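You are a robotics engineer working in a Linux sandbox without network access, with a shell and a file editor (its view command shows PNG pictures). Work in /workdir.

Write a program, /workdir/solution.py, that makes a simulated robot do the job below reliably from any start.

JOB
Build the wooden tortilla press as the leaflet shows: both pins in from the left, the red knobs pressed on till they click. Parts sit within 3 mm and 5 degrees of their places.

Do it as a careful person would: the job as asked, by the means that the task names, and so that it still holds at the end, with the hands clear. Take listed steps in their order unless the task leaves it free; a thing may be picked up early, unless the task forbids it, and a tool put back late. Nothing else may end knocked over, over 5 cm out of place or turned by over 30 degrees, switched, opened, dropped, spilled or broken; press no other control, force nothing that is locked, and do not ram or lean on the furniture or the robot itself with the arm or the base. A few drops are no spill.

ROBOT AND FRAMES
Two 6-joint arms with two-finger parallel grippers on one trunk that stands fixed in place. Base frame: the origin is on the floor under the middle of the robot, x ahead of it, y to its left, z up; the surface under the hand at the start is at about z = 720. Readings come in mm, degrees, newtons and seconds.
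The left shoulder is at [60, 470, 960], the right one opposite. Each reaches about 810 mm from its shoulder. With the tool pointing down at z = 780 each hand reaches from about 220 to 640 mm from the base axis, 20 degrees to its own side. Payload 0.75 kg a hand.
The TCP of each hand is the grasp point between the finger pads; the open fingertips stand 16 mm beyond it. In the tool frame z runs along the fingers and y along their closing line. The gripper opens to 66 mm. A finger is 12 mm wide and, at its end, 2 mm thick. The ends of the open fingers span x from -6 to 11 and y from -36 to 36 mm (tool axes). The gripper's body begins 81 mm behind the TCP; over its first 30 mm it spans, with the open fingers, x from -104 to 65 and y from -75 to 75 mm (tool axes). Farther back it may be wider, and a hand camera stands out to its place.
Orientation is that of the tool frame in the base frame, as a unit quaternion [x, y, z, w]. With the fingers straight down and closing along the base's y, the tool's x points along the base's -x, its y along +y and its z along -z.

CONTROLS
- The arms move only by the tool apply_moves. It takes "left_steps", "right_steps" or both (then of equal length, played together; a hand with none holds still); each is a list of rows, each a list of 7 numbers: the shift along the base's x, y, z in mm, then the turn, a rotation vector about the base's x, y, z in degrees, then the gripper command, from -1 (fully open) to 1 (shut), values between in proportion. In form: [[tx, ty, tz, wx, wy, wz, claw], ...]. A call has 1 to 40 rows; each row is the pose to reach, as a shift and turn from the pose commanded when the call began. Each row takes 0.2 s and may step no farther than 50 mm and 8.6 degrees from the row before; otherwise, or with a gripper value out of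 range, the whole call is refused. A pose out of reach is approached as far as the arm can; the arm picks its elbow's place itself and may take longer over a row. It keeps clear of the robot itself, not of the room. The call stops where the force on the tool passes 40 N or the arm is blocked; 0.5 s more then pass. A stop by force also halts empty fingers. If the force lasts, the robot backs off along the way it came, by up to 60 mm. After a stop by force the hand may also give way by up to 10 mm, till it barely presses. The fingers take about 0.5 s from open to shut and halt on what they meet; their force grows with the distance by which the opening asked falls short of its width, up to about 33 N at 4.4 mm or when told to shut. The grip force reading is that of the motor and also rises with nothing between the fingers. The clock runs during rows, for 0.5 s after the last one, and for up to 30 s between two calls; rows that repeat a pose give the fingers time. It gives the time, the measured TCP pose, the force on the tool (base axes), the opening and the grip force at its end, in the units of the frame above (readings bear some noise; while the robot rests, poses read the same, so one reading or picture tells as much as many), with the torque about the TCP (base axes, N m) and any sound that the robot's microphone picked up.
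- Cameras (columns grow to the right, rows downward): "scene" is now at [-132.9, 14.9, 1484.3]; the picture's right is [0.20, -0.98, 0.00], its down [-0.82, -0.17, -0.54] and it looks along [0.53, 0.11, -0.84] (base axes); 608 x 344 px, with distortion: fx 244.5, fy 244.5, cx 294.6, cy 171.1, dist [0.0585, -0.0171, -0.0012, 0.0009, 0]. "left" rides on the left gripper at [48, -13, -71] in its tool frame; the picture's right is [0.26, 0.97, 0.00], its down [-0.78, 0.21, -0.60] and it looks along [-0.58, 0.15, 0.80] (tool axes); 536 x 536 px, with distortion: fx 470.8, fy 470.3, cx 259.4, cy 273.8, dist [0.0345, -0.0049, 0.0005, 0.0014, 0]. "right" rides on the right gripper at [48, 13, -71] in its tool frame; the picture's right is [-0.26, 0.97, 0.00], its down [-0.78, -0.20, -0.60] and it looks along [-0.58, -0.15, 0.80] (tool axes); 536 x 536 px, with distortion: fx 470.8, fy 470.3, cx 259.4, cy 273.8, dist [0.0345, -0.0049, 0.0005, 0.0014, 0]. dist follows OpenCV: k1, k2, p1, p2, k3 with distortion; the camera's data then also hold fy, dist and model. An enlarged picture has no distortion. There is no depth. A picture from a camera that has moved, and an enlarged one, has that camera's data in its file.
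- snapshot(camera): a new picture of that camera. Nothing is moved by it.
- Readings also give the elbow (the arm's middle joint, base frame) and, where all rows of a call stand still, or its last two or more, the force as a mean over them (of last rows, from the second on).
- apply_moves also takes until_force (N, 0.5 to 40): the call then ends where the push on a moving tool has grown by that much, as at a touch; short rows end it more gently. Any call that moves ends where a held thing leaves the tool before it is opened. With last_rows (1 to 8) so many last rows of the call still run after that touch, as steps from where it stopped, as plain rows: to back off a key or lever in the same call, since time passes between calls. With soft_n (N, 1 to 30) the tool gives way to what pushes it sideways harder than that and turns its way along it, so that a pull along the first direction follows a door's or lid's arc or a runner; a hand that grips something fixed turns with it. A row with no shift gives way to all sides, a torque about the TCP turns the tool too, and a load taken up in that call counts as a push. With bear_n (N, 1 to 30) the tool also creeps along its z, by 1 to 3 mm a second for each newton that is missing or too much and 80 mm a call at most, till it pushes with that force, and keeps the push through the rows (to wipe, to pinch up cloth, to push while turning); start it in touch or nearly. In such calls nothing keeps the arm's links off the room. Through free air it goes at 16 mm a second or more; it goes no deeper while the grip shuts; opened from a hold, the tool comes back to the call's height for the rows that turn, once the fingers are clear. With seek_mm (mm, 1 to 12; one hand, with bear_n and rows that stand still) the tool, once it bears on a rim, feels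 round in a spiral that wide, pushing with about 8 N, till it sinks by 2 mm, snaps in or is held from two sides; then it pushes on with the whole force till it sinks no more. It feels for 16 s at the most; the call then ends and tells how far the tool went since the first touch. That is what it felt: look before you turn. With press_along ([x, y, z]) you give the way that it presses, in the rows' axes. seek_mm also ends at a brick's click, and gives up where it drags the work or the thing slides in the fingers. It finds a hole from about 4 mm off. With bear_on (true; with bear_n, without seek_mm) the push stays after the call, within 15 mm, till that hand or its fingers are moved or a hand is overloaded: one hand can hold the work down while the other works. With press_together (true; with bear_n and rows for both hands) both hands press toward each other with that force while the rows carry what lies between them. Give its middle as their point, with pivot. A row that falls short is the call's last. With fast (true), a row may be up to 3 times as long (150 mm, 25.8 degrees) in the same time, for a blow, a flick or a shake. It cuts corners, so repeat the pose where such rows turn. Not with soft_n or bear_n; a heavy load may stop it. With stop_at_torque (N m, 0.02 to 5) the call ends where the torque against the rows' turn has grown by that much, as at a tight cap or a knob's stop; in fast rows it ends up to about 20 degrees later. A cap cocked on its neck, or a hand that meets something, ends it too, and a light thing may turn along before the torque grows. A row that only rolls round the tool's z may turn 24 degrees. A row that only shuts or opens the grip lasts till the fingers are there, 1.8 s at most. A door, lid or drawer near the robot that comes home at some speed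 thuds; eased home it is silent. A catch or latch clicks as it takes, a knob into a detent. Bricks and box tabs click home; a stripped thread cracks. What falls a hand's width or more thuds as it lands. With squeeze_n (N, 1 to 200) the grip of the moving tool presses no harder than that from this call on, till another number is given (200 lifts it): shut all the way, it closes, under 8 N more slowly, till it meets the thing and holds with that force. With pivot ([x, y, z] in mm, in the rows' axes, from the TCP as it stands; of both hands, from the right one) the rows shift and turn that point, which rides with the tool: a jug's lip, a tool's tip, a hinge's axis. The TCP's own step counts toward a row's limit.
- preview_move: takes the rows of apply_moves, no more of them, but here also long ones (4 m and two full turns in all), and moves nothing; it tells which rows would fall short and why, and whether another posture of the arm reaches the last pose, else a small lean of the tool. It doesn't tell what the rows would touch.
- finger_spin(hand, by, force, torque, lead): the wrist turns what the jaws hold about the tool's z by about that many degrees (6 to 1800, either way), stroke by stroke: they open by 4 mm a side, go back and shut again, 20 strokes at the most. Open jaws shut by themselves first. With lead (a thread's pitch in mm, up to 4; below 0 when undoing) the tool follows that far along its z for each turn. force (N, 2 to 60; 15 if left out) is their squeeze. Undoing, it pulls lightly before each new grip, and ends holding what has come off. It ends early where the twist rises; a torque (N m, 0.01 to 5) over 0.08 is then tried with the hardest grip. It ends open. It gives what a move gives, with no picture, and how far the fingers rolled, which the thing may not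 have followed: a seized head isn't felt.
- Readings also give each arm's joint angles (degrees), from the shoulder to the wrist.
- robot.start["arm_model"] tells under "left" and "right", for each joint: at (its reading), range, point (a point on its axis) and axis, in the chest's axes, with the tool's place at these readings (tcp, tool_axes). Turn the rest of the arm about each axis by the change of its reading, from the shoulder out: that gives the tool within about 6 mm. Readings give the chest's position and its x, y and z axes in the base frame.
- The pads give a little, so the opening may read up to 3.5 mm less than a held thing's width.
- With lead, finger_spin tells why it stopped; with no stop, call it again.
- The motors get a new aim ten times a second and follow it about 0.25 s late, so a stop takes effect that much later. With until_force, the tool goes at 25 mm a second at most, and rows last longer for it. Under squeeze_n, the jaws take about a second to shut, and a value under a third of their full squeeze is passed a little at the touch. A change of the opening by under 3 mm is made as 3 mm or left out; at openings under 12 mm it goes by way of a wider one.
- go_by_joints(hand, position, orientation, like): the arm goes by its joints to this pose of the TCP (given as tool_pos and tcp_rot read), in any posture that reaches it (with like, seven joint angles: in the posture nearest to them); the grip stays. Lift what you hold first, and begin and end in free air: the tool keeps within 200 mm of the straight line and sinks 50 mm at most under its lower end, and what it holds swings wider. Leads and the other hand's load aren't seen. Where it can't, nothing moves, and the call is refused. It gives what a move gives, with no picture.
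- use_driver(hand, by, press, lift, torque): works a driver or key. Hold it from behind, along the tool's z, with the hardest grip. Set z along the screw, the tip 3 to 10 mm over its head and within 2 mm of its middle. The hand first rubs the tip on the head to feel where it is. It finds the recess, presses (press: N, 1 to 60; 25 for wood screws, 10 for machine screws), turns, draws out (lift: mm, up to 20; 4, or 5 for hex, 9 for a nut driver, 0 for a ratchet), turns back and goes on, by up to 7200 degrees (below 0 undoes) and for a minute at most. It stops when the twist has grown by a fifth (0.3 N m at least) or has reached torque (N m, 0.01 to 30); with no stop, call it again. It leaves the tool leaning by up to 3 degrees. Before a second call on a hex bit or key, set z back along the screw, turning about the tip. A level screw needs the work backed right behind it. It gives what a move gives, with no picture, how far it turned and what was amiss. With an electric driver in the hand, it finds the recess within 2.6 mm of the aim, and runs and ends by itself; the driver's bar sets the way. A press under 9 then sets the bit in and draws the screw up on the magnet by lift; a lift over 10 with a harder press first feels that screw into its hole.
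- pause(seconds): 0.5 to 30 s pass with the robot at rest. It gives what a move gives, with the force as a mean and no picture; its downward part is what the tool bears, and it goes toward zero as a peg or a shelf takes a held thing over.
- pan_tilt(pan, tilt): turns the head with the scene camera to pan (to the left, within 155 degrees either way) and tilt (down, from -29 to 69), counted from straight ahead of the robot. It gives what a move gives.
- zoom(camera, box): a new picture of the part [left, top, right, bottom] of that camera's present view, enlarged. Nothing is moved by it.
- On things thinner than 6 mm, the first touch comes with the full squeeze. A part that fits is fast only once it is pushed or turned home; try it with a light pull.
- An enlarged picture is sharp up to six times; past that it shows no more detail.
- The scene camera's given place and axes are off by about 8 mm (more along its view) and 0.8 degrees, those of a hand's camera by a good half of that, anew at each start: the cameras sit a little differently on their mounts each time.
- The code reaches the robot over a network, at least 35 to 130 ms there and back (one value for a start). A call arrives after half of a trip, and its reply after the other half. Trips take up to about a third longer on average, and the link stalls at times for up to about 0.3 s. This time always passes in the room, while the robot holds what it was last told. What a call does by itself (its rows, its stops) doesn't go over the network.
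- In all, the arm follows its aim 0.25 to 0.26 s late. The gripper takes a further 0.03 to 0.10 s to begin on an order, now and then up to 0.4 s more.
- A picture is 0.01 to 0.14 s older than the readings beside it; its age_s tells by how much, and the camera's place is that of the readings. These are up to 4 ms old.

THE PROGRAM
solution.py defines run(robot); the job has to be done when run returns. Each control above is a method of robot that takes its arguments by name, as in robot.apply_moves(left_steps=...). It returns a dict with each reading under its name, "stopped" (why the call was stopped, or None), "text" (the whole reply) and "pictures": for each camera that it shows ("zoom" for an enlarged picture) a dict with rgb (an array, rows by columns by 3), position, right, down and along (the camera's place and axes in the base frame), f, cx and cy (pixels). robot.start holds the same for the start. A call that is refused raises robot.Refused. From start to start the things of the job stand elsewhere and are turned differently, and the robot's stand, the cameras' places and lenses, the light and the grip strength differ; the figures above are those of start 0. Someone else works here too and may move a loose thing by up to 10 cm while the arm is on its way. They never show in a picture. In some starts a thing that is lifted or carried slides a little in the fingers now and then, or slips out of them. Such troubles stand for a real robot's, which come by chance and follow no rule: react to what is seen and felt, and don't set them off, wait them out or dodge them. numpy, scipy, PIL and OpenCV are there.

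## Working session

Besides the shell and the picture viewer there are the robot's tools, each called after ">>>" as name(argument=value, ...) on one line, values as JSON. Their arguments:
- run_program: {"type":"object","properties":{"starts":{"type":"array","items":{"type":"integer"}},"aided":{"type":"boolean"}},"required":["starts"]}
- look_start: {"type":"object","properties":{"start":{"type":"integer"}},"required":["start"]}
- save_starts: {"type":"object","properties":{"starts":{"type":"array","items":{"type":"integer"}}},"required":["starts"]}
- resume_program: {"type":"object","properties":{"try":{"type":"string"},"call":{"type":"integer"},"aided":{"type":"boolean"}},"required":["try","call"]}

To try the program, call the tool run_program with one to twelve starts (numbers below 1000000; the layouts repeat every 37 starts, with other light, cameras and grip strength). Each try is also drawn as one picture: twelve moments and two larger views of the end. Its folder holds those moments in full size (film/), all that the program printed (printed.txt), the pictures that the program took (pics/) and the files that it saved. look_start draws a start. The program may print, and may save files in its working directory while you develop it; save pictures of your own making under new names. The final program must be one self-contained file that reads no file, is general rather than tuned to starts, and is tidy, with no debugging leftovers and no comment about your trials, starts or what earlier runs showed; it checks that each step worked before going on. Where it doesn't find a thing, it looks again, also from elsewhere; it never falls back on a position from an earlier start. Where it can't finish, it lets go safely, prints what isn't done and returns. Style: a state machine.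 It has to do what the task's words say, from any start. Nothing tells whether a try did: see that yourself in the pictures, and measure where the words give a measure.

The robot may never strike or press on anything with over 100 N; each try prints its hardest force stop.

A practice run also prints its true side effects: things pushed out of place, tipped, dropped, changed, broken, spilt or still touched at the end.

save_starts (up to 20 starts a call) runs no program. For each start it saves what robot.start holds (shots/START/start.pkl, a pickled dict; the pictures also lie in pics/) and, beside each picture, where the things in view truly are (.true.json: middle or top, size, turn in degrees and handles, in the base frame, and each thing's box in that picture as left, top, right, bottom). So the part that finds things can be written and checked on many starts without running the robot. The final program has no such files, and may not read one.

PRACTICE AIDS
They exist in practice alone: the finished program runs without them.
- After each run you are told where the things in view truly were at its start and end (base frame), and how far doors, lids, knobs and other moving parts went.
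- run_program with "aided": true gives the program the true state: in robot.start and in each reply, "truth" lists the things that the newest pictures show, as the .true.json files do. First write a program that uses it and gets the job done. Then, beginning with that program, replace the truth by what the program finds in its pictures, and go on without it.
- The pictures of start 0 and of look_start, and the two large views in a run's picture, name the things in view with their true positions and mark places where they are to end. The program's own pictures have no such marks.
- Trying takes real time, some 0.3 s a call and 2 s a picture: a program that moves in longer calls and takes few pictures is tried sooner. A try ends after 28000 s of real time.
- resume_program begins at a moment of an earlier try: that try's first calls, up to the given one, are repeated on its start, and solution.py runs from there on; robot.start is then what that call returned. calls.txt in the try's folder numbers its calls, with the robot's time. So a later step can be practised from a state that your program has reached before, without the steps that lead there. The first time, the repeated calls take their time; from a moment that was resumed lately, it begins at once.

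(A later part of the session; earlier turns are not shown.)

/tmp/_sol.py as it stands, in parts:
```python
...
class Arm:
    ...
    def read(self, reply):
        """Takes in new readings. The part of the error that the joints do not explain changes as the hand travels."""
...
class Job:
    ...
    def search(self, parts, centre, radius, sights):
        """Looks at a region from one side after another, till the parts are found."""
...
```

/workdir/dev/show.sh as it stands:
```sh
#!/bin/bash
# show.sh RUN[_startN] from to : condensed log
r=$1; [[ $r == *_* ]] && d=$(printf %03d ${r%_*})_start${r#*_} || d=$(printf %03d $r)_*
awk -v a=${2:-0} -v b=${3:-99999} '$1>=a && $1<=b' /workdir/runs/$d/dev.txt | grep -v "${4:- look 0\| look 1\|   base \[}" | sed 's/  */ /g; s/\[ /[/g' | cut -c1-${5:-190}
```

>>> run_program(starts=[0,2,3,5,11,12,18,43,47,52,53,44], aided=true)

```text
start 0: the program ran to its end; ended at 2029 s after 1322 calls; force stops 0; side effects: none; picture: runs/030_start0/film.png
truly, at the start (base frame, mm): hinge block middle [714.0, 270.0, 758.0], turned 37.0 degrees; hinge block middle [619.0, 305.0, 758.0], turned -90.0 degrees; lever post middle [503.0, 222.0, 776.0], turned -96.0 degrees; lever post middle [485.0, 305.0, 776.0], turned -90.0 degrees; press lid middle [585.0, -320.0, 753.0], turned -90.0 degrees; pressure bar middle [646.0, 423.0, 736.0], turned -21.0 degrees; press lever middle [586.0, -185.0, 741.0], turned -90.0 degrees; steel pin middle [625.0, 194.0, 745.0], turned -2.0 degrees; steel pin middle [545.0, 194.0, 745.0], turned -2.0 degrees; red knob middle [625.0, -126.0, 743.0], turned -94.0 degrees; red knob middle [545.0, -126.0, 743.0], turned -93.0 degrees; press base middle [585.0, 10.0, 743.0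], turned -90.0 degrees; tortilla press board middle [585.0, 10.0, 733.0], turned -90.0 degrees
truly, at the end (base frame, mm): hinge block middle [690.0, 31.0, 773.0], turned 87.0 degrees; hinge block middle [687.0, -32.0, 773.0], turned -93.0 degrees; lever post middle [489.0, -17.0, 798.0], turned -93.0 degrees; lever post middle [491.0, 37.0, 798.0], turned -94.0 degrees; press lid middle [603.0, 4.0, 785.0], turned -93.0 degrees; pressure bar middle [578.0, 6.0, 807.0], turned -93.0 degrees; press lever middle [592.0, 3.0, 825.0], turned -94.0 degrees; steel pin middle [492.0, 13.0, 828.0], turned 176.0 degrees; steel pin middle [689.0, 2.0, 785.0], turned -3.0 degrees; red knob middle [488.0, -43.0, 828.0], turned 176.0 degrees; red knob middle [686.0, -53.0, 785.0], turned 180.0 degrees; yellow t-shirt middle [585.0, -532.0, 758.0], its own corners (two of the hem, then the upper outer ends) [[587.0, -605.0, 721.0], [577.0, -544.0, 721.0], [671.0, -477.0, 721.0], [505.0, -586.0, 721.0]], the middle of its top edge [587.0, -452.0, 732.0], 18% lying open
Not done: base back in its brackets

start 2: the program ran to its end; ended at 2156 s after 1238 calls; force stops 1, the hardest at 42 N; side effects: none; picture: runs/030_start2/film.png
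truly, at the start (base frame, mm): hinge block middle [649.0, 407.0, 749.0], turned -74.0 degrees; hinge block middle [569.0, 255.0, 758.0], turned -90.0 degrees; lever post middle [501.0, 255.0, 776.0], turned -90.0 degrees; lever post middle [435.0, 255.0, 776.0], turned -90.0 degrees; press lid middle [535.0, -370.0, 753.0], turned -90.0 degrees; pressure bar middle [459.0, 342.0, 736.0], turned 126.0 degrees; press lever middle [536.0, -235.0, 741.0], turned -90.0 degrees; steel pin middle [575.0, 144.0, 745.0], turned -2.0 degrees; steel pin middle [495.0, 144.0, 745.0], turned -2.0 degrees; red knob middle [575.0, -176.0, 743.0], turned -94.0 degrees; red knob middle [495.0, -176.0, 743.0], turned -93.0 degrees; press base middle [535.0, -40.0, 743.0], turned -90.0 degrees; tortilla press board middle [535.0, -40.0, 733.0], turned -90.0 degrees
truly, at the end (base frame, mm): hinge block middle [636.0, -57.0, 773.0], turned -86.0 degrees; hinge block middle [632.0, 6.0, 773.0], turned -86.0 degrees; lever post middle [434.0, -12.0, 798.0], turned -86.0 degrees; lever post middle [438.0, -67.0, 798.0], turned -86.0 degrees; press lid middle [549.0, -32.0, 785.0], turned -86.0 degrees; pressure bar middle [524.0, -34.0, 807.0], turned 94.0 degrees; press lever middle [537.0, -34.0, 825.0], turned -87.0 degrees; steel pin middle [437.0, -37.0, 828.0], turned -177.0 degrees; steel pin middle [634.0, -23.0, 785.0], turned 4.0 degrees; red knob middle [440.0, -92.0, 828.0], turned -179.0 degrees; red knob middle [638.0, -78.0, 785.0], turned 180.0 degrees; yellow t-shirt middle [535.0, -582.0, 758.0], its own corners (two of the hem, then the upper outer ends) [[537.0, -655.0, 721.0], [527.0, -594.0, 721.0], [621.0, -527.0, 721.0], [455.0, -636.0, 721.0]], the middle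 of its top edge [537.0, -502.0, 732.0], 18% lying open
mate (lever pin): the pin has shifted in the fingers
Not done: left lever post, base back in its brackets

start 3: the program ran to its end; ended at 1170 s after 714 calls; force stops 0; side effects: none; picture: runs/030_start3/film.png
truly, at the start (base frame, mm): hinge block middle [668.0, 347.0, 758.0], turned -157.0 degrees; hinge block middle [569.0, 305.0, 758.0], turned -90.0 degrees; lever post middle [501.0, 305.0, 776.0], turned -90.0 degrees; lever post middle [435.0, 305.0, 776.0], turned -90.0 degrees; press lid middle [535.0, -320.0, 753.0], turned -90.0 degrees; pressure bar middle [532.0, 444.0, 735.0], turned -42.0 degrees; press lever middle [536.0, -185.0, 741.0], turned -90.0 degrees; steel pin middle [575.0, 194.0, 745.0], turned -2.0 degrees; steel pin middle [495.0, 194.0, 745.0], turned -2.0 degrees; red knob middle [575.0, -126.0, 743.0], turned -91.0 degrees; red knob middle [495.0, -125.0, 743.0], turned -90.0 degrees; press base middle [535.0, 10.0, 743.0], turned -90.0 degrees
truly, at the end (base frame, mm): hinge block middle [637.0, -22.0, 772.0], turned 90.0 degrees; hinge block middle [637.0, 41.0, 772.0], turned -90.0 degrees; lever post middle [437.0, 37.0, 790.0], turned -90.0 degrees; lever post middle [437.0, -18.0, 790.0], turned -91.0 degrees; press lid middle [551.0, 9.0, 781.0], turned -90.0 degrees; pressure bar middle [526.0, 10.0, 802.0], turned -90.0 degrees; press lever middle [538.0, 10.0, 821.0], turned -90.0 degrees; steel pin middle [437.0, 13.0, 820.0], turned -1.0 degrees; steel pin middle [636.0, 13.0, 784.0], turned -180.0 degrees; red knob middle [436.0, -43.0, 820.0], turned -1.0 degrees; red knob middle [636.0, -43.0, 784.0], turned 0.0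 degrees; yellow t-shirt middle [535.0, -532.0, 758.0], its own corners (two of the hem, then the upper outer ends) [[537.0, -605.0, 721.0], [527.0, -544.0, 721.0], [621.0, -477.0, 721.0], [455.0, -586.0, 721.0]], the middle of its top edge [537.0, -452.0, 732.0], 18% lying open
The tortilla press is built.

start 5: the program ran to its end; ended at 2073 s after 1211 calls; force stops 0; side effects: none; picture: runs/030_start5/film.png
truly, at the start (base frame, mm): hinge block middle [724.0, 368.0, 731.0], turned 38.0 degrees; hinge block middle [569.0, 255.0, 758.0], turned -90.0 degrees; lever post middle [501.0, 255.0, 776.0], turned -90.0 degrees; lever post middle [435.0, 255.0, 776.0], turned -90.0 degrees; press lid middle [535.0, -370.0, 753.0], turned -90.0 degrees; pressure bar middle [506.0, 409.0, 732.0], turned -82.0 degrees; press lever middle [536.0, -235.0, 741.0], turned -90.0 degrees; steel pin middle [575.0, 144.0, 745.0], turned -1.0 degrees; steel pin middle [495.0, 144.0, 745.0], turned -1.0 degrees; red knob middle [575.0, -176.0, 743.0], turned -90.0 degrees; red knob middle [495.0, -175.0, 743.0], turned -90.0 degrees; press base middle [535.0, -40.0, 743.0], turned -90.0 degrees; tortilla press board middle [535.0, -40.0, 733.0], turned -90.0 degrees
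truly, at the end (base frame, mm): hinge block middle [632.0, 3.0, 773.0], turned -87.0 degrees; hinge block middle [636.0, -60.0, 773.0], turned -87.0 degrees; lever post middle [434.0, -12.0, 798.0], turned -87.0 degrees; lever post middle [437.0, -67.0, 798.0], turned -87.0 degrees; press lid middle [549.0, -34.0, 785.0], turned -87.0 degrees; pressure bar middle [524.0, -35.0, 807.0], turned 94.0 degrees; press lever middle [536.0, -34.0, 825.0], turned -87.0 degrees; steel pin middle [436.0, -37.0, 828.0], turned -177.0 degrees; steel pin middle [634.0, -26.0, 785.0], turned -177.0 degrees; red knob middle [438.0, -92.0, 828.0], turned -178.0 degrees; red knob middle [637.0, -81.0, 785.0], turned -178.0 degrees; yellow t-shirt middle [535.0, -582.0, 758.0], its own corners (two of the hem, then the upper outer ends) [[537.0, -655.0, 721.0], [527.0, -594.0, 721.0], [621.0, -527.0, 721.0], [455.0, -636.0, 721.0]], the middle of its top edge [537.0, -502.0, 732.0], 18% lying open
Not done: left lever post, base back in its brackets

start 11: the program ran to its end; ended at 1088 s after 720 calls; force stops 0; side effects: prensa lever is still touched; picture: runs/030_start11/film.png
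truly, at the start (base frame, mm): hinge block middle [718.0, 349.0, 758.0], turned -137.0 degrees; hinge block middle [619.0, 305.0, 758.0], turned -90.0 degrees; lever post middle [490.0, 223.0, 776.0], turned 5.0 degrees; lever post middle [485.0, 305.0, 776.0], turned -90.0 degrees; press lid middle [585.0, -320.0, 753.0], turned -90.0 degrees; pressure bar middle [540.0, 455.0, 734.0], turned 43.0 degrees; press lever middle [586.0, -185.0, 741.0], turned -90.0 degrees; steel pin middle [625.0, 194.0, 745.0], turned -1.0 degrees; steel pin middle [545.0, 194.0, 745.0], turned -1.0 degrees; red knob middle [625.0, -126.0, 743.0], turned -91.0 degrees; red knob middle [545.0, -126.0, 743.0], turned -90.0 degrees; press base middle [585.0, 10.0, 743.0], turned -90.0 degrees; tortilla press board middle [585.0, 10.0, 733.0], turned -90.0 degrees
truly, at the end (base frame, mm): hinge block middle [473.0, 39.0, 782.0], turned -89.0 degrees; hinge block middle [473.0, -24.0, 782.0], turned -89.0 degrees; lever post middle [272.0, -22.0, 783.0], turned -89.0 degrees; lever post middle [271.0, 33.0, 783.0], turned -89.0 degrees; press lid middle [390.0, 7.0, 784.0], turned -89.0 degrees; pressure bar middle [362.0, 7.0, 802.0], turned 91.0 degrees; press lever middle [-26.0, -7.0, 845.0], turned 151.0 degrees; steel pin middle [268.0, 8.0, 813.0], turned -179.0 degrees; steel pin middle [473.0, 11.0, 794.0], turned -178.0 degrees; red knob middle [269.0, -47.0, 813.0], turned -179.0 degrees; red knob middle [474.0, -45.0, 794.0], turned -1.0 degrees; press base middle [375.0, 7.0, 744.0], turned -89.0 degrees; tortilla press board middle [585.0, 10.0, 733.0], turned -90.0 degrees; yellow t-shirt middle [585.0, -532.0, 758.0], its own corners (two of the hem, then the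 upper outer ends) [[587.0, -605.0, 721.0], [577.0, -544.0, 721.0], [671.0, -477.0, 721.0], [505.0, -586.0, 721.0]], the middle of its top edge [587.0, -452.0, 732.0], 18% lying open

start 12: the program ran to its end; ended at 1942 s after 1144 calls; force stops 0; side effects: none; picture: runs/030_start12/film.png
truly, at the start (base frame, mm): hinge block middle [589.0, 453.0, 731.0], turned -103.0 degrees; hinge block middle [569.0, 255.0, 758.0], turned -90.0 degrees; lever post middle [501.0, 255.0, 776.0], turned -90.0 degrees; lever post middle [435.0, 255.0, 776.0], turned -90.0 degrees; press lid middle [535.0, -370.0, 753.0], turned -90.0 degrees; pressure bar middle [462.0, 342.0, 736.0], turned 63.0 degrees; press lever middle [536.0, -235.0, 741.0], turned -90.0 degrees; steel pin middle [575.0, 144.0, 745.0], turned -2.0 degrees; steel pin middle [495.0, 144.0, 745.0], turned -2.0 degrees; red knob middle [575.0, -176.0, 743.0], turned -91.0 degrees; red knob middle [495.0, -176.0, 743.0], turned -90.0 degrees; press base middle [535.0, -40.0, 743.0], turned -90.0 degrees; tortilla press board middle [535.0, -40.0, 733.0], turned -90.0 degrees
truly, at the end (base frame, mm): hinge block middle [631.0, 2.0, 773.0], turned 93.0 degrees; hinge block middle [635.0, -61.0, 773.0], turned -87.0 degrees; lever post middle [433.0, -13.0, 798.0], turned -87.0 degrees; lever post middle [436.0, -68.0, 798.0], turned -87.0 degrees; press lid middle [548.0, -35.0, 785.0], turned -86.0 degrees; pressure bar middle [524.0, -38.0, 807.0], turned -86.0 degrees; press lever middle [535.0, -36.0, 825.0], turned -87.0 degrees; steel pin middle [435.0, -38.0, 828.0], turned -177.0 degrees; steel pin middle [633.0, -27.0, 785.0], turned -177.0 degrees; red knob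 middle [438.0, -93.0, 828.0], turned -177.0 degrees; red knob middle [636.0, -82.0, 785.0], turned -178.0 degrees; yellow t-shirt middle [535.0, -582.0, 758.0], its own corners (two of the hem, then the upper outer ends) [[537.0, -655.0, 721.0], [527.0, -594.0, 721.0], [621.0, -527.0, 721.0], [455.0, -636.0, 721.0]], the middle of its top edge [537.0, -502.0, 732.0], 18% lying open
Not done: left lever post, pressure bar, base back in its brackets

start 18: the program ran to its end; ended at 1400 s after 829 calls; force stops 1, the hardest at 40 N; side effects: none; picture: runs/030_start18/film.png
truly, at the start (base frame, mm): hinge block middle [583.0, 446.0, 731.0], turned 63.0 degrees; hinge block middle [569.0, 255.0, 758.0], turned -90.0 degrees; lever post middle [501.0, 255.0, 776.0], turned -90.0 degrees; lever post middle [435.0, 255.0, 776.0], turned -90.0 degrees; press lid middle [535.0, -370.0, 753.0], turned -90.0 degrees; pressure bar middle [479.0, 391.0, 736.0], turned 10.0 degrees; press lever middle [536.0, -235.0, 741.0], turned -90.0 degrees; steel pin middle [575.0, 144.0, 745.0], turned -2.0 degrees; steel pin middle [495.0, 144.0, 745.0], turned -2.0 degrees; red knob middle [575.0, -175.0, 743.0], turned -90.0 degrees; red knob middle [495.0, -175.0, 743.0], turned -90.0 degrees; press base middle [535.0, -40.0, 743.0], turned -90.0 degrees; tortilla press board middle [535.0, -40.0, 733.0], turned -90.0 degrees
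truly, at the end (base frame, mm): hinge block middle [637.0, -9.0, 772.0], turned -90.0 degrees; hinge block middle [637.0, -72.0, 772.0], turned -90.0 degrees; lever post middle [437.0, -13.0, 790.0], turned -90.0 degrees; lever post middle [437.0, -68.0, 790.0], turned -91.0 degrees; press lid middle [551.0, -40.0, 781.0], turned -90.0 degrees; pressure bar middle [525.0, -40.0, 802.0], turned -89.0 degrees; press lever middle [538.0, -42.0, 821.0], turned -91.0 degrees; steel pin middle [437.0, -37.0, 820.0], turned 180.0 degrees; steel pin middle [636.0, -38.0, 784.0], turned 0.0 degrees; red knob middle [436.0, -93.0, 820.0], turned 180.0 degrees; red knob middle [636.0, -93.0, 784.0], turned -180.0 degrees; yellow t-shirt middle [535.0, -582.0, 758.0], its own corners (two of the hem, then the upper outer ends) [[537.0, -655.0, 721.0], [527.0, -594.0, 721.0], [621.0, -527.0, 721.0], [455.0, -636.0, 721.0]], the middle of its top edge [537.0, -502.0, 732.0], 18% lying open
The tortilla press is built.

start 43: the program ran to its end; ended at 2130 s after 1111 calls; force stops 2, the hardest at 40 N; side effects: none; picture: runs/030_start43/film.png
truly, at the start (base frame, mm): hinge block middle [497.0, 414.0, 758.0], turned 156.0 degrees; hinge block middle [569.0, 305.0, 758.0], turned -90.0 degrees; lever post middle [501.0, 305.0, 776.0], turned -90.0 degrees; lever post middle [435.0, 246.0, 776.0], turned 0.0 degrees; press lid middle [536.0, -320.0, 753.0], turned -90.0 degrees; pressure bar middle [589.0, 418.0, 736.0], turned -130.0 degrees; press lever middle [536.0, -185.0, 741.0], turned -90.0 degrees; steel pin middle [575.0, 194.0, 745.0], turned -2.0 degrees; steel pin middle [495.0, 194.0, 745.0], turned -2.0 degrees; red knob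 middle [575.0, -125.0, 743.0], turned -94.0 degrees; red knob middle [495.0, -125.0, 743.0], turned -93.0 degrees; press base middle [535.0, 10.0, 743.0], turned -90.0 degrees; tortilla press board middle [535.0, 10.0, 733.0], turned -90.0 degrees
truly, at the end (base frame, mm): hinge block middle [637.0, -22.0, 773.0], turned -90.0 degrees; hinge block middle [638.0, 41.0, 773.0], turned -90.0 degrees; lever post middle [439.0, 39.0, 799.0], turned -91.0 degrees; lever post middle [438.0, -16.0, 799.0], turned -91.0 degrees; press lid middle [552.0, 10.0, 785.0], turned -90.0 degrees; pressure bar middle [526.0, 10.0, 807.0], turned -90.0 degrees; press lever middle [539.0, 11.0, 826.0], turned -90.0 degrees; steel pin middle [439.0, 14.0, 829.0], turned 179.0 degrees; steel pin middle [637.0, 13.0, 785.0], turned 179.0 degrees; red knob middle [438.0, -42.0, 829.0], turned 178.0 degrees; red knob middle [637.0, -43.0, 785.0], turned 178.0 degrees; yellow t-shirt middle [535.0, -532.0, 758.0], its own corners (two of the hem, then the upper outer ends) [[537.0, -605.0, 721.0], [527.0, -544.0, 721.0], [621.0, -477.0, 721.0], [455.0, -586.0, 721.0]], the middle of its top edge [537.0, -452.0, 732.0], 18% lying open
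Not done: base back in its brackets

start 47: the program ran to its end; ended at 2293 s after 1092 calls; force stops 0; side effects: none; picture: runs/030_start47/film.png
truly, at the start (base frame, mm): hinge block middle [713.0, 319.0, 758.0], turned 78.0 degrees; hinge block middle [619.0, 255.0, 758.0], turned -90.0 degrees; lever post middle [551.0, 255.0, 776.0], turned -90.0 degrees; lever post middle [485.0, 255.0, 776.0], turned -90.0 degrees; press lid middle [585.0, -370.0, 753.0], turned -90.0 degrees; pressure bar middle [647.0, 382.0, 736.0], turned 14.0 degrees; press lever middle [586.0, -235.0, 741.0], turned -90.0 degrees; steel pin middle [625.0, 144.0, 745.0], turned -2.0 degrees; steel pin middle [545.0, 144.0, 745.0], turned -2.0 degrees; red knob middle [625.0, -176.0, 743.0], turned -94.0 degrees; red knob middle [545.0, -176.0, 743.0], turned -93.0 degrees; press base middle [585.0, -40.0, 743.0], turned -90.0 degrees; tortilla press board middle [585.0, -40.0, 733.0], turned -90.0 degrees
truly, at the end (base frame, mm): hinge block middle [686.0, -14.0, 773.0], turned 89.0 degrees; hinge block middle [685.0, -76.0, 773.0], turned -91.0 degrees; lever post middle [485.0, -68.0, 798.0], turned -91.0 degrees; lever post middle [487.0, -13.0, 798.0], turned -91.0 degrees; press lid middle [600.0, -43.0, 785.0], turned -91.0 degrees; pressure bar middle [574.0, -43.0, 807.0], turned 89.0 degrees; press lever middle [587.0, -42.0, 825.0], turned -91.0 degrees; steel pin middle [487.0, -38.0, 828.0], turned 179.0 degrees; steel pin middle [685.0, -42.0, 785.0], turned 179.0 degrees; red knob middle [485.0, -93.0, 828.0], turned -3.0 degrees; red knob middle [684.0, -98.0, 785.0], turned 179.0 degrees; yellow t-shirt middle [585.0, -582.0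, 758.0], its own corners (two of the hem, then the upper outer ends) [[587.0, -655.0, 721.0], [577.0, -594.0, 721.0], [671.0, -527.0, 721.0], [505.0, -636.0, 721.0]], the middle of its top edge [587.0, -502.0, 732.0], 18% lying open
Not done: pressure bar, base back in its brackets

start 52: the program ran to its end; ended at 2223 s after 1174 calls; force stops 0; side effects: none; picture: runs/030_start52/film.png
truly, at the start (base frame, mm): hinge block middle [485.0, 455.0, 731.0], turned -89.0 degrees; hinge block middle [569.0, 255.0, 758.0], turned -90.0 degrees; lever post middle [501.0, 255.0, 776.0], turned -90.0 degrees; lever post middle [435.0, 255.0, 776.0], turned -90.0 degrees; press lid middle [536.0, -370.0, 753.0], turned -90.0 degrees; pressure bar middle [582.0, 388.0, 736.0], turned 15.0 degrees; press lever middle [536.0, -235.0, 741.0], turned -90.0 degrees; steel pin middle [575.0, 144.0, 745.0], turned -1.0 degrees; steel pin middle [495.0, 144.0, 745.0], turned -1.0 degrees; red knob middle [575.0, -175.0, 743.0], turned -91.0 degrees; red knob middle [495.0, -175.0, 743.0], turned -90.0 degrees; press base middle [535.0, -40.0, 743.0], turned -90.0 degrees; tortilla press board middle [535.0, -40.0, 733.0], turned -90.0 degrees
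truly, at the end (base frame, mm): hinge block middle [638.0, -65.0, 773.0], turned 92.0 degrees; hinge block middle [636.0, -2.0, 773.0], turned -88.0 degrees; lever post middle [439.0, -67.0, 798.0], turned -88.0 degrees; lever post middle [437.0, -12.0, 798.0], turned -89.0 degrees; press lid middle [551.0, -37.0, 785.0], turned -88.0 degrees; pressure bar middle [526.0, -38.0, 807.0], turned 92.0 degrees; press lever middle [539.0, -40.0, 825.0], turned -90.0 degrees; steel pin middle [438.0, -37.0, 828.0], turned -179.0 degrees; steel pin middle [636.0, -31.0, 785.0], turned 2.0 degrees; red knob middle [440.0, -92.0, 828.0], turned -179.0 degrees; red knob middle [638.0, -86.0, 785.0], turned 2.0 degrees; yellow t-shirt middle [535.0, -582.0, 758.0], its own corners (two of the hem, then the upper outer ends) [[537.0, -655.0, 721.0], [527.0, -594.0, 721.0], [621.0, -527.0, 721.0], [455.0, -636.0, 721.0]], the middle of its top edge [537.0, -502.0, 732.0], 18% lying open
drawing back: the right hand met something
mate (lid): the lid has slipped from the fingers
Not done: right hinge block, base back in its brackets

start 53: the program ran to its end; ended at 2119 s after 1232 calls; force stops 1, the hardest at 40 N; side effects: none; picture: runs/030_start53/film.png
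truly, at the start (base frame, mm): hinge block middle [474.0, 437.0, 758.0], turned -107.0 degrees; hinge block middle [569.0, 305.0, 758.0], turned -90.0 degrees; lever post middle [501.0, 305.0, 776.0], turned -90.0 degrees; lever post middle [435.0, 305.0, 776.0], turned -90.0 degrees; press lid middle [535.0, -320.0, 753.0], turned -90.0 degrees; pressure bar middle [618.0, 454.0, 734.0], turned 142.0 degrees; press lever middle [536.0, -185.0, 741.0], turned -90.0 degrees; steel pin middle [575.0, 194.0, 745.0], turned -1.0 degrees; steel pin middle [495.0, 194.0, 745.0], turned -1.0 degrees; red knob middle [575.0, -126.0, 743.0], turned -91.0 degrees; red knob middle [495.0, -126.0, 743.0], turned -90.0 degrees; press base middle [535.0, 10.0, 743.0], turned -90.0 degrees; tortilla press board middle [535.0, 10.0, 733.0], turned -90.0 degrees
truly, at the end (base frame, mm): hinge block middle [636.0, -22.0, 773.0], turned -90.0 degrees; hinge block middle [636.0, 41.0, 773.0], turned -90.0 degrees; lever post middle [437.0, 37.0, 798.0], turned -90.0 degrees; lever post middle [437.0, -18.0, 798.0], turned -91.0 degrees; press lid middle [551.0, 9.0, 785.0], turned -90.0 degrees; pressure bar middle [526.0, 9.0, 807.0], turned 91.0 degrees; press lever middle [538.0, 7.0, 825.0], turned -91.0 degrees; steel pin middle [438.0, 12.0, 828.0], turned 179.0 degrees; steel pin middle [636.0, 12.0, 785.0], turned -180.0 degrees; red knob middle [437.0, -43.0, 828.0], turned 179.0 degrees; red knob middle [636.0, -43.0, 785.0], turned -180.0 degrees; yellow t-shirt middle [535.0, -532.0, 758.0], its own corners (two of the hem, then the upper outer ends) [[537.0, -605.0, 721.0], [527.0, -544.0, 721.0], [621.0, -477.0, 721.0], [455.0, -586.0, 721.0]], the middle of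 its top edge [537.0, -452.0, 732.0], 18% lying open
Not done: base back in its brackets

start 44: the program ran to its end; ended at 1327 s after 793 calls; force stops 1, the hardest at 47 N; side effects: none; picture: runs/030_start44/film.png
truly, at the start (base frame, mm): hinge block middle [660.0, 365.0, 758.0], turned -16.0 degrees; hinge block middle [569.0, 255.0, 758.0], turned -90.0 degrees; lever post middle [501.0, 255.0, 776.0], turned -90.0 degrees; lever post middle [435.0, 255.0, 776.0], turned -90.0 degrees; press lid middle [535.0, -370.0, 753.0], turned -90.0 degrees; pressure bar middle [488.0, 385.0, 736.0], turned 64.0 degrees; press lever middle [536.0, -235.0, 741.0], turned -90.0 degrees; steel pin middle [575.0, 144.0, 745.0], turned -2.0 degrees; steel pin middle [495.0, 144.0, 745.0], turned -2.0 degrees; red knob middle [575.0, -176.0, 743.0], turned -94.0 degrees; red knob middle [495.0, -176.0, 743.0], turned -93.0 degrees; press base middle [535.0, -40.0, 743.0], turned -90.0 degrees; tortilla press board middle [535.0, -40.0, 733.0], turned -90.0 degrees
truly, at the end (base frame, mm): hinge block middle [637.0, -8.0, 772.0], turned -90.0 degrees; hinge block middle [637.0, -71.0, 772.0], turned -90.0 degrees; lever post middle [437.0, -12.0, 790.0], turned -90.0 degrees; lever post middle [437.0, -67.0, 790.0], turned -90.0 degrees; press lid middle [551.0, -40.0, 781.0], turned -90.0 degrees; pressure bar middle [526.0, -41.0, 802.0], turned -89.0 degrees; press lever middle [537.0, -42.0, 821.0], turned -92.0 degrees; steel pin middle [436.0, -36.0, 820.0], turned 0.0 degrees; steel pin middle [636.0, -37.0, 784.0], turned 0.0 degrees; red knob middle [436.0, -91.0, 820.0], turned 180.0 degrees; red knob middle [636.0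, -92.0, 784.0], turned 180.0 degrees; yellow t-shirt middle [535.0, -582.0, 758.0], its own corners (two of the hem, then the upper outer ends) [[537.0, -655.0, 721.0], [527.0, -594.0, 721.0], [621.0, -527.0, 721.0], [455.0, -636.0, 721.0]], the middle of its top edge [537.0, -502.0, 732.0], 18% lying open
The tortilla press is built.
```

```bash
cd /workdir; for s in 0 2 3 5 11 12 18 43 47 52 53 44; do echo "== $s: $(grep -m1 '===== return_base' runs/030_start$s/dev.txt | cut -c1-12)"; grep -h 'TROUBLE\|STOP' runs/030_start$s/dev.txt | cut -c1-130 | head -6; done; dev/show.sh 30_53 690 900 ' look \| placed\|truth-b' 170 | grep -v 'travel\|settle' | head -90
```

```text
== 0:  692  1022 =
== 2:  692  1043 =
 528   778   TROUBLE the pin has shifted in the fingers
 743  1180 STOP stopped in row 6 (right hand): the force on the tool passed its limit at 42 N (the readings are from after the sto
== 3:  597   883 =
== 5:  628   975 =
== 11: 
== 12:  612   946 =
== 18:  678  1035 =
 729  1178 STOP stopped in row 7 (right hand): the force on the tool passed its limit at 40 N (the readings are from after the sto
== 43:  620   900 =
 368   531 STOP stopped in row 3 (right hand): the force on the tool passed its limit at 40 N (the readings are from after the sto
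 681  1057 STOP stopped in row 6 (left hand): the force on the tool passed its limit at 40 N (the readings are from after the stop
== 47:  618   942 =
== 52:  682  1010 =
 211   330 STOP stopped in row 8 (right hand): the held thing left the tool; the commanded pose is now the measured one
 213   331   TROUBLE the lid has slipped from the fingers
== 53:  695  1003 =
 386   541 STOP stopped in row 3 (right hand): the force on the tool passed its limit at 40 N (the readings are from after the sto
== 44:  645   959 =
 704  1110 STOP stopped in row 5 (right hand): the force on the tool passed its limit at 47 N (the readings are from after the sto
 690 996 base [-160.5 -3.9 33.3] [0. -6.9 -0.4] ends [[-276.2, -3.0, -8.9], [-38.0, -4.8, 20.0]]
 691 998 press 1 calls l miss [0.2 -0.4 2.4] F [-7.2 6.9 7.4]
 692 1000 press 1 calls l miss [0.3 -0. 1.2] F [-8.1 10. 6.5]
 694 1000 base [-160.5 -3.9 33.4] [0.1 -6.9 -0.3] ends [[-276.2, -3.2, -8.9], [-38.0, -4.6, 20.0]]
 695 1003 ===== next_step lever pin 2 cpu 250
 695 1003 ===== return_base lever knob 1 cpu 250
 697 1008 base [-160.6 -3.8 33.4] [0. -6.9 -0.4] ends [[-276.4, -3.0, -8.8], [-38.1, -4.6, 20.0]]
 702 1045 base [-160.4 -3.8 33.4] [0. -6.9 -0.3] ends [[-276.2, -3.1, -8.9], [-37.9, -4.5, 20.0]]
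 709 1053 base [-160.4 -3.7 33.4] [0. -6.9 -0.3] ends [[-276.2, -3.1, -8.7], [-37.9, -4.3, 20.0]]
 711 1056 press 2 calls l miss [0.7 0.1 0.2] F [-9.9 12.1 6.6] r miss [1.1 -0.7 -0.3] F [-4.6 0.1 -1.1]
 713 1059 press 2 calls l miss [-0.5 0.6 -0.3] F [-10. 7.6 1.1] r miss [-0.9 -0.3 -0.3] F [-12.5 -12.4 5.3]
 714 1059 base [-153.2 -2. 33.7] [0.3 -7.2 -0.1] ends [[-268.8, -1.7, -9.1], [-30.6, -2.0, 21.0]]
 717 1065 press 3 calls l miss [-0.4 0.3 -0.7] F [-14.7 12.2 7.3] r miss [-0.3 -1.3 -0.8] F [-12.3 -10.4 9.8]
 719 1070 ===== return_base lever knob 2 cpu 273
 722 1086 base [-107.5 0.5 36. ] [0.2 3.5 -0.1] ends [[-229.0, 0.7, 15.4], [10.5, 0.5, 0.7]]
 727 1116 base [-106.9 0.7 35.6] [0.2 3.4 -0. ] ends [[-228.4, 0.7, 14.9], [11.2, 0.8, 0.5]]
 735 1125 base [-107. 0.7 35.7] [0.2 3.5 0.1] ends [[-228.4, 0.7, 15.0], [11.1, 0.9, 0.5]]
 737 1129 press 2 calls l miss [0.9 -1.5 0.9] F [-3. 3.2 -8.2] r miss [-0.6 0.8 1.3] F [1.9 1.2 -5.3]
 741 1134 press 4 calls l miss [-0.9 0.4 -0.5] F [-8.6 6.8 -2.6] r miss [-1.6 2.5 2.5] F [-2. -3. -9.6]
 742 1134 base [-89.2 0.7 34.8] [0.2 3. 0.8] ends [[-210.5, -0.8, 13.2], [29.1, 2.4, 0.5]]
 745 1140 press 3 calls l miss [0.1 1.2 -0.5] F [-4.4 -0.2 -2. ] r miss [-2.4 1.7 2. ] F [4.6 5.3 -10.6]
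 746 1140 base [-67.5 0.7 34. ] [0.2 2.6 0.8] ends [[-188.7, -0.8, 11.5], [51.1, 2.4, 0.5]]
 748 1143 press 2 calls l miss [0.3 1.4 -0.1] F [-15.4 9.1 9.2] r miss [-2.4 1.4 0.8] F [-5.4 -5.9 -4.5]
 749 1143 base [-47.7 0.4 33.2] [0.2 2.4 1. ] ends [[-168.7, -1.5, 10.2], [71.0, 2.6, 0.3]]
 751 1147 press 2 calls l miss [0.3 2.1 -0.5] F [-18.6 9.4 11.6] r miss [-2.7 1.1 0.1] F [-3.3 -3.2 -2.8]
 752 1147 base [-31.5 0.7 32.6] [0.2 2.2 1.1] ends [[-152.5, -1.5, 9.2], [87.3, 3.1, 0.1]]
 754 1152 ===== return_base lever knob 3 cpu 294
 757 1164 base [-31.2 0.9 32.7] [0.2 2.1 1.1] ends [[-152.1, -1.4, 9.0], [87.7, 3.3, 0.3]]
 760 1172 base [-31.2 0.7 32.7] [0.2 2.1 1.1] ends [[-152.1, -1.5, 9.0], [87.7, 3.2, 0.4]]
 768 1180 base [-31.3 0.8 32.8] [0.3 2.1 1.1] ends [[-152.2, -1.5, 9.2], [87.6, 3.3, 0.5]]
 769 1183 press 1 calls l miss [1.5 0.2 -0.3] F [-15.9 8.3 5.4]
 776 1191 press 7 calls l miss [-1.1 -0.5 -1.7] F [-13.1 16.5 4.2]
 778 1191 base [-31.1 -0.1 33.1] [0.3 2.1 0.7] ends [[-152.1, -1.5, 9.5], [87.8, 1.6, 0.7]]
 784 1199 press 6 calls l miss [-1.9 0.2 -2.2] F [-19. 18.9 5.9]
 786 1199 base [-30.6 -1.2 33.2] [0.3 2.1 0.2] ends [[-151.5, -1.4, 9.6], [88.3, -0.6, 0.8]]
 787 1202 ===== return_base lever knob 4 cpu 300
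 789 1207 base [-30.4 -1.1 33.2] [0.3 2.1 0.2] ends [[-151.3, -1.3, 9.6], [88.5, -0.6, 0.8]]
 796 1240 base [-30. -1. 33.] [0.3 2.1 0.1] ends [[-150.9, -1.1, 9.4], [88.9, -0.5, 0.7]]
 807 1253 base [-30. -1. 33.] [0.3 2.1 0.2] ends [[-150.9, -1.2, 9.4], [88.9, -0.4, 0.7]]
 809 1256 press 2 calls l miss [0.2 -1. 0.9] F [-4. 7.4 -1.3] r miss [-0.3 -0.5 1.4] F [3.5 7.7 -6. ]
 812 1262 press 3 calls l miss [6.9 5.5 2.3] F [-10.4 -10.1 -9.3] r miss [7.6 -3.1 5. ] F [-11.2 3.9 -2. ]
 813 1262 base [-23.6 -0.4 32.3] [0.3 2.1 -0.3] ends [[-144.5, 0.2, 8.7], [95.3, -0.8, -0.1]]
 815 1267 ===== return_base lever knob 5 cpu 311
 820 1292 base [-23.9 -0.5 32.9] [0.4 2.1 -0.2] ends [[-144.9, 0.2, 9.3], [95.0, -0.7, 0.5]]
 827 1325 base [-23.5 -0.3 32.7] [0.4 2.1 -0.2] ends [[-144.4, 0.4, 9.1], [95.4, -0.6, 0.4]]
 833 1331 base [-23.7 -0.4 32.9] [0.4 2.1 -0.2] ends [[-144.6, 0.1, 9.3], [95.2, -0.5, 0.5]]
 834 1333 press 1 calls l miss [-0.2 -1.6 1. ] F [-6.8 10.1 5.6] r miss [-0.1 -0.7 0.6] F [-6.2 -11.1 6.2]
 837 1338 press 3 calls l miss [5.7 4.7 1.1] F [-16.7 5.8 -4.2] r miss [5.8 -5.2 -0. ] F [-14. -4.7 -0.5]
 838 1338 base [-22.1 -0.5 32.5] [0.3 2.1 -0.2] ends [[-143.1, 0.2, 8.9], [96.8, -0.8, 0.1]]
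 840 1343 ===== return_base lever knob 6 cpu 322
 845 1367 base [-16.5 -0.4 33.7] [0.4 2.1 -0.3] ends [[-137.4, 0.4, 10.2], [102.4, -0.9, 1.3]]
 852 1401 base [-15.7 -0.2 33.3] [0.4 2.1 -0.3] ends [[-136.6, 0.6, 9.6], [103.2, -0.7, 0.9]]
 862 1412 base [-15.7 -0.2 33.2] [0.4 2.1 -0.3] ends [[-136.6, 0.6, 9.6], [103.2, -0.6, 0.8]]
 864 1416 press 2 calls l miss [-0.6 -0.9 -0.9] F [-8.4 10.1 7.1] r miss [-0.4 1. 0.4] F [-3.3 -6.7 3.1]
 867 1421 press 3 calls l miss [5.6 4.3 0.6] F [-14.5 1. -5.1] r miss [3.8 -1.1 3.6] F [-10.7 0. 0. ]
 868 1421 base [-2.1 -1.2 32.4] [0.3 2.1 0.7] ends [[-123.0, -2.5, 8.8], [116.8, 0.3, 0.0]]
 870 1426 ===== return_base lever knob 7 cpu 333
 875 1451 base [-2.4 -1.3 32.9] [0.3 2.1 0.6] ends [[-123.3, -2.5, 9.3], [116.5, 0.2, 0.6]]
 878 1459 base [-2.2 -1.3 32.9] [0.3 2. 0.7] ends [[-123.1, -2.5, 9.2], [116.7, 0.2, 0.7]]
 882 1463 base [-2.2 -1.3 32.9] [0.3 2. 0.7] ends [[-123.1, -2.6, 9.1], [116.8, 0.3, 0.8]]
 883 1465 press 1 calls r miss [0.2 0.3 1.3] F [-13.6 -8.6 7.1]
 890 1473 press 7 calls r miss [-1.5 1.3 -0. ] F [0.5 -11.3 1.1]
 892 1473 base [-2.3 -0.9 32.8] [0.3 2. 0.7] ends [[-123.2, -2.2, 9.1], [116.6, 0.7, 0.7]]
 898 1481 press 6 calls r miss [-1.1 1.6 1. ] F [10.9 -3.3 -1. ]
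 900 1481 base [-2.4 -0.8 32.9] [0.3 2. 0.7] ends [[-123.3, -2.2, 9.1], [116.6, 0.8, 0.7]]
```

```bash
cd /workdir; cat > dev/ret.py <<'E'
import sys,re,glob
r=sys.argv[1]
for s in sys.argv[2:]:
    L=open('/workdir/runs/%s_start%s/dev.txt'%(r,s)).read().split('\n')
    i=[k for k,l in enumerate(L) if '===== return_base' in l]
    if not i: continue
    out=[];last=None
    for l in L[i[0]:]:
        if '===== return_base' in l: out.append('\n  #%s@%s'%(l.split()[-3],l.split()[0]))
        elif 'STOP' in l: out.append('STOP')
        elif 'TROUBLE' in l: out.append('T:'+l.split('TROUBLE')[1][:40])
        elif m:=re.search(r'ends (\[\[.*\]\])',l):
            e=eval(m.group(1)); cur=((e[0][0]+e[1][0])/2,e[0][1],e[1][1],e[0][2],e[1][2])
            if last is None or max(abs(a-b) for a,b in zip(cur[:3],last[:3]))>0.7: out.append('%.0f(%.1f,%.1f)'%cur[:3]+('z%.0f'%cur[4] if 1.5<cur[4]<15 else '')); last=cur
    print(s,' '.join(out).replace('\n ',''))
E
python3 dev/ret.py 030 0 2 3 5 12 18 43 47 52 53 44
```

```text
0  #1@692 -211(-4.9,-3.6)z12 -185(-0.7,-1.3)z14 -149(-0.3,-0.4)  #2@720 -108(0.6,-1.4) -90(-0.3,-1.0) -69(0.3,-1.7) -50(-0.2,-1.0) -34(0.5,-2.4)  #3@757 -33(0.3,-0.7) -33(0.5,0.1)  #4@781 -16(4.0,-0.7) -6(7.8,-1.1)  #5@809 -5(7.7,-1.5)  #6@834 3(9.0,-2.8)  #7@865 3(7.2,-3.7) 3(6.7,-4.4)  #8@906  #9@941 3(6.0,-5.3) 3(5.3,-6.2)  #10@983 3(4.7,-7.0)  #11@1026 3(4.1,-7.8)  #12@1073 3(3.4,-8.6)  #13@1119 3(2.8,-9.3)  #14@1172 3(2.0,-10.1)  #15@1230 3(1.4,-10.8)  #16@1287 3(0.6,-11.5)
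2  #1@692 -167(4.3,-1.9) -149(0.9,0.3)  #2@715 -109(-0.3,-1.1) -88(-0.4,1.6) -70(-0.5,1.6) STOP -69(-1.4,3.7)  #3@748 -49(-0.2,2.1) -35(0.5,0.6) -24(-1.4,1.7)  #4@780 -23(-1.5,2.5)  #5@816 -22(-1.6,3.3)  #6@848 -5(-3.2,7.9)  #7@873 -6(-3.1,8.2) -4(-3.2,8.7)  #8@901 -4(-3.3,9.4)  #9@933 -4(-2.2,10.6) -4(-1.9,11.4)  #10@993 -3(-1.2,12.2)  #11@1052 -3(-0.7,13.1)  #12@1094  #13@1120 -1(-5.0,13.8)  #14@1143 -2(-6.2,14.1)z2 -2(-2.4,14.2) -2(-0.8,14.6)  #15@1174 -1(-3.1,15.0)  #16@1198 -1(-4.3,15.2) -1(-1.3,15.6) -2(-0.5,15.9)
3  #1@597 -162(-5.2,-2.5) -146(-2.6,0.6)  #2@625 -108(1.7,1.6)z8 -89(0.8,0.1)z7 -68(0.4,-2.7)z2 -50(0.1,-2.0) -32(0.7,-2.5)  #3@660 -32(0.8,-0.4)  #4@681 -17(0.3,-0.2) 2(-0.2,0.8)  #5@708
5  #1@628 -164(2.9,-3.6) -147(-0.6,-0.2)  #2@653 -109(-0.5,-0.6) -91(-0.7,1.6) -68(0.2,1.7) -49(1.5,-2.1) -32(-1.2,1.9)  #3@689 -32(-1.3,0.1)  #4@712 -24(-1.8,1.2)  #5@739 -23(-2.0,1.8)  #6@765 -5(-5.1,3.1)  #7@792 -3(-5.1,4.0)  #8@820 -4(-3.7,5.0) -4(-3.3,5.8)  #9@870 -4(-2.5,6.6)  #10@920 -4(-2.1,7.4) -4(-1.5,8.2)  #11@978 -2(-2.7,8.3)  #12@1005 -3(-1.7,9.3) -3(-0.9,10.4)  #13@1071  #14@1118  #15@1145 -2(-1.2,11.5)  #16@1175 -1(-7.3,12.2)z2 -2(-0.7,12.7)
12  #1@612 -154(4.8,-5.7)  #2@636 -108(1.0,1.8)z8 -90(0.7,3.4)z7 -68(1.4,2.8)z4 -50(-0.6,4.5) -32(-0.1,5.2)  #3@668 -32(-1.0,-2.3)  #4@691 -32(-0.2,0.6)  #5@713 -32(-0.4,1.3) -32(-0.6,0.4)  #6@737 -24(-2.1,1.2)  #7@765 -23(-2.2,2.0)  #8@792 -22(-2.4,2.4) -5(-4.7,5.8)  #9@821 -4(-4.7,6.6)  #10@845 -3(-3.6,7.6) -4(-3.1,8.4)  #11@894 -4(-2.5,9.2)  #12@948 -3(-1.8,9.9)  #13@1009 -3(-1.1,10.8)  #14@1054  #15@1087  #16@1113 -2(-1.4,11.7)
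18  #1@678 -160(-0.2,-7.6) -149(-0.8,-4.4)  #2@702 -107(-1.5,0.6) -90(0.4,0.4) -67(0.2,0.2) STOP -58(-1.8,4.7)  #3@734 -58(-1.6,4.8) -46(-0.5,3.0) -35(0.3,1.9)  #4@762 -35(-0.1,0.7)  #5@795 -17(0.6,-0.6) 2(0.1,0.1)  #6@823
43  #1@620 -160(-3.5,-3.1) -149(-1.6,-2.3)  #2@646 -107(-1.0,0.6) -88(0.1,-0.9) -69(-0.1,-0.5) -49(-0.3,-0.3) STOP -41(2.4,-7.2)  #3@686 -33(1.6,-6.4)  #4@718 -33(1.1,-1.0)  #5@752 -25(0.8,-1.8)  #6@778 -23(0.9,-1.8)  #7@804 -22(0.7,-2.2) -4(-0.4,4.4)  #8@834 -3(-0.4,4.4)  #9@861  #10@890 -2(-0.4,3.7)  #11@920  #12@950 -1(-0.3,3.1)  #13@987  #14@1019 -0(-0.2,2.5)  #15@1052 1(-0.2,2.0)  #16@1079 2(1.5,1.6)
47  #1@618 -206(0.8,-4.1)z13 -183(1.0,1.1)z15 -148(1.2,1.3)  #2@644 -108(-1.4,-1.3)z8 -90(-0.3,-0.2) -70(0.9,-0.2) -49(1.7,-0.2) -33(1.9,0.6) -22(2.2,-0.2) -2(0.5,-3.7)  #3@690 -2(0.4,-3.6)  #4@716  #5@743 -2(0.4,-3.7)  #6@771  #7@799  #8@827  #9@854 -1(0.4,-4.0)  #10@881  #11@908  #12@934  #13@961 0(0.4,-4.2)  #14@989  #15@1024  #16@1054
52  #1@682 -159(1.9,-2.4) -150(-0.7,0.5)  #2@709 -107(-0.1,4.8)z8 -88(1.6,3.1)z6 -69(0.1,4.3)z6 -50(0.2,4.8) -31(-1.7,5.7)  #3@744 -30(-2.0,3.1) -30(-2.0,1.3) -30(-1.9,0.6)  #4@781 -14(2.4,0.5) -3(0.8,3.2)  #5@816 -4(0.8,3.4)  #6@858 -3(0.4,3.5)  #7@880 -1(0.1,4.0)  #8@907 -0(0.0,4.8)  #9@938  #10@965 -0(0.0,5.5)  #11@998  #12@1030  #13@1066 1(0.0,5.9)  #14@1092  #15@1119  #16@1145 1(-0.1,6.7)
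53  #1@695 -157(-3.0,-4.6) -150(-1.7,-2.0)  #2@719 -109(0.7,0.5) -91(-0.8,2.4) -69(-0.8,2.4) -49(-1.5,2.6) -33(-1.5,3.1)  #3@754 -32(-1.5,1.6) -32(-1.4,-0.6)  #4@787 -25(0.2,-0.8)  #5@815 -23(0.2,-0.8)  #6@840 -18(0.4,-0.9) -17(0.6,-0.7) -3(-2.5,0.3)  #7@870 -3(-2.0,1.1)  #8@929 -4(-1.5,2.0) -4(-0.9,2.8)  #9@989  #10@1027  #11@1055 -3(-0.3,3.2)  #12@1085  #13@1112 -2(-0.0,2.5)  #14@1135  #15@1165 -1(0.1,1.9)  #16@1195
44  #1@645 -158(0.2,-10.9) -150(-0.9,-9.8)  #2@673 -106(-0.8,-3.1)z7 -89(2.7,-3.7)z2 -67(-0.5,2.8) STOP -62(-4.2,9.1)  #3@709 -50(-3.0,8.6) -35(-2.1,9.1)  #4@735 -34(-0.9,-0.2)  #5@758 -33(-0.7,-0.8) -16(-0.8,0.3) 2(0.7,0.5)  #6@787
```

View /workdir/runs/030_start53/film.png

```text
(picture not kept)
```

```bash
cd /workdir; for s in 5 53 47; do dev/show.sh 30_$s 640 1300 'xxxx' 200 | grep ' look ' | awk '{print $1":"$6}' | tr '\n' ' ' | cut -c1-900; echo; done; ls runs/030_start53/ov | awk -F_ '$1>795 && $1<845' | tr '\n' ' '; ls runs/030_start5/ov | awk -F_ '$1>710 && $1<790' | tr '\n' ' '
```

```text
644:0.90 649:0.88 656:0.89 661:0.88 670:0.88 676:0.89 680:0.89 684:0.89 687:0.88 692:0.89 695:0.89 699:0.90 711:0.88 714:0.89 721:0.88 731:0.88 737:0.80 744:0.81 751:0.87 757:0.87 763:0.81 770:0.81 777:0.87 784:0.87 790:0.81 797:0.78 804:0.79 812:0.83 818:0.81 825:0.78 828:0.76 833:0.78 841:0.78 848:0.78 855:0.78 862:0.78 869:0.77 872:0.77 875:0.76 879:0.78 888:0.78 895:0.76 903:0.77 911:0.77 919:0.78 922:0.76 925:0.76 928:0.78 939:0.78 948:0.78 957:0.78 967:0.79 977:0.79 980:0.79 987:0.83 997:0.84 1003:0.80 1010:0.78 1013:0.80 1020:0.79 1030:0.78 1040:0.78 1050:0.78 1060:0.78 1070:0.78 1073:0.77 1076:0.80 1081:0.79 1093:0.79 1099:0.79 1105:0.79 1108:0.79 1117:0.79 1120:0.78 1123:0.79 1128:0.80 1132:0.78 1135:0.79 1138:0.78 1141:0.78 1144:0.78 1147:0.78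 1154:0.84 1167:0.85 1173:0.82 1180:0.75 1183:0.76 1187:0.77 1193:0.77 1199:0.77 1202:0.78 1205:0.78 1208:0.78 1211:0.77 

641:0.89 647:0.92 652:0.83 652:0.93 660:0.91 668:0.89 678:0.89 682:0.92 687:0.80 687:0.90 690:0.91 694:0.93 697:0.92 702:0.89 709:0.90 714:0.94 722:0.93 727:0.90 735:0.94 742:0.93 746:0.92 749:0.91 752:0.91 757:0.91 760:0.90 768:0.91 778:0.91 786:0.91 789:0.92 796:0.92 807:0.93 813:0.83 820:0.84 827:0.92 833:0.92 838:0.83 845:0.82 852:0.90 862:0.92 868:0.84 875:0.79 878:0.80 882:0.80 892:0.79 900:0.80 909:0.80 918:0.80 928:0.79 931:0.79 934:0.79 939:0.79 948:0.79 958:0.80 968:0.79 978:0.80 988:0.79 991:0.77 994:0.79 998:0.78 1006:0.78 1011:0.79 1018:0.79 1021:0.79 1026:0.80 1029:0.77 1032:0.79 1036:0.80 1041:0.80 1044:0.80 1047:0.80 1051:0.79 1054:0.79 1057:0.78 1063:0.82 1078:0.83 1083:0.83 1089:0.80 1095:0.84 1105:0.84 1110:0.84 1116:0.79 1121:0.80 1127:0.80 1133:0.83 1138:0.80 1144:0.83 1156:0.82 1163:0.84 1170:0.81 1176:0.84 1187:0.84 1193:0.83 1199:0.80 1205:0.82 1218:0.83 1226:0.85

640:0.84 640:0.90 647:0.88 654:0.85 654:0.88 663:0.89 669:0.87 672:0.85 672:0.89 676:0.88 680:0.85 680:0.88 684:0.83 688:0.76 688:0.80 695:0.79 702:0.80 708:0.82 714:0.83 721:0.78 728:0.81 735:0.82 741:0.84 748:0.79 755:0.79 762:0.81 769:0.84 776:0.79 783:0.78 790:0.81 797:0.84 804:0.78 811:0.80 818:0.82 825:0.83 832:0.78 839:0.80 845:0.83 852:0.83 859:0.78 866:0.79 872:0.82 879:0.83 886:0.78 893:0.81 899:0.83 906:0.83 913:0.78 920:0.80 925:0.82 932:0.83 939:0.78 946:0.79 952:0.83 959:0.83 966:0.78 973:0.80 980:0.82 987:0.83 994:0.78 1001:0.80 1013:0.82 1022:0.83 1029:0.78 1036:0.83 1043:0.83 1052:0.82 1059:0.77 1066:0.84 1076:0.83 1085:0.82 1092:0.78 

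0796_143.jpg 0807_144.jpg 0813_145.jpg 0820_146.jpg 0827_147.jpg 0833_148.jpg 0838_149.jpg 0711_138.jpg 0714_139.jpg 0721_140.jpg 0731_141.jpg 0737_142.jpg 0744_143.jpg 0751_144.jpg 0757_145.jpg 0763_146.jpg 0770_147.jpg 0777_148.jpg 0784_149.jpg 
```

```bash
cd /workdir; python3 - <<'E'
import cv2,numpy as np
a=[cv2.imread('runs/030_start53/ov/%s.jpg'%n) for n in ('0807_144','0838_149')]+[cv2.imread(sorted(__import__('glob').glob('runs/030_start53/ov/0875*'))[-1])]
print([x.shape for x in a])
w=a[1].shape[1]
cv2.imwrite('m.png',np.hstack([a[1][:,:w],a[2][:,:w]]))
E
dev/show.sh 30_53 805 880 'xxxx' 120 | grep ' look ' | cut -c1-60
```

```text
[(536, 1680, 3), (346, 608, 3), (346, 608, 3)]
 807 1253 look 0807_144 board 0.93 base 0.93 lid 0.94 lever 
 813 1262 look 0813_145 board 0.83 base 0.90 lid 0.93 lever 
 820 1292 look 0820_146 board 0.84 base 0.93 lid 0.96 lever 
 827 1325 look 0827_147 board 0.92 base 0.92 lid 0.91 lever 
 833 1331 look 0833_148 board 0.92 base 0.92 lid 0.92 lever 
 838 1338 look 0838_149 board 0.83 base 0.90 lid 0.93 lever 
 845 1367 look 0845_150 board 0.82 base 0.91 lid 0.96 lever 
 852 1401 look 0852_151 board 0.90 base 0.93 lid 0.94 lever 
 862 1412 look 0862_152 board 0.92 base 0.94 lid 0.94 lever 
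 868 1421 look 0868_153 board 0.84 base 0.91 lid 0.95 lever 
 875 1451 look 0875_154 board 0.79 base 0.92 lid 0.92 lever 
 878 1459 look 0878_155 board 0.80 base 0.90 lid 0.88 lever 
```

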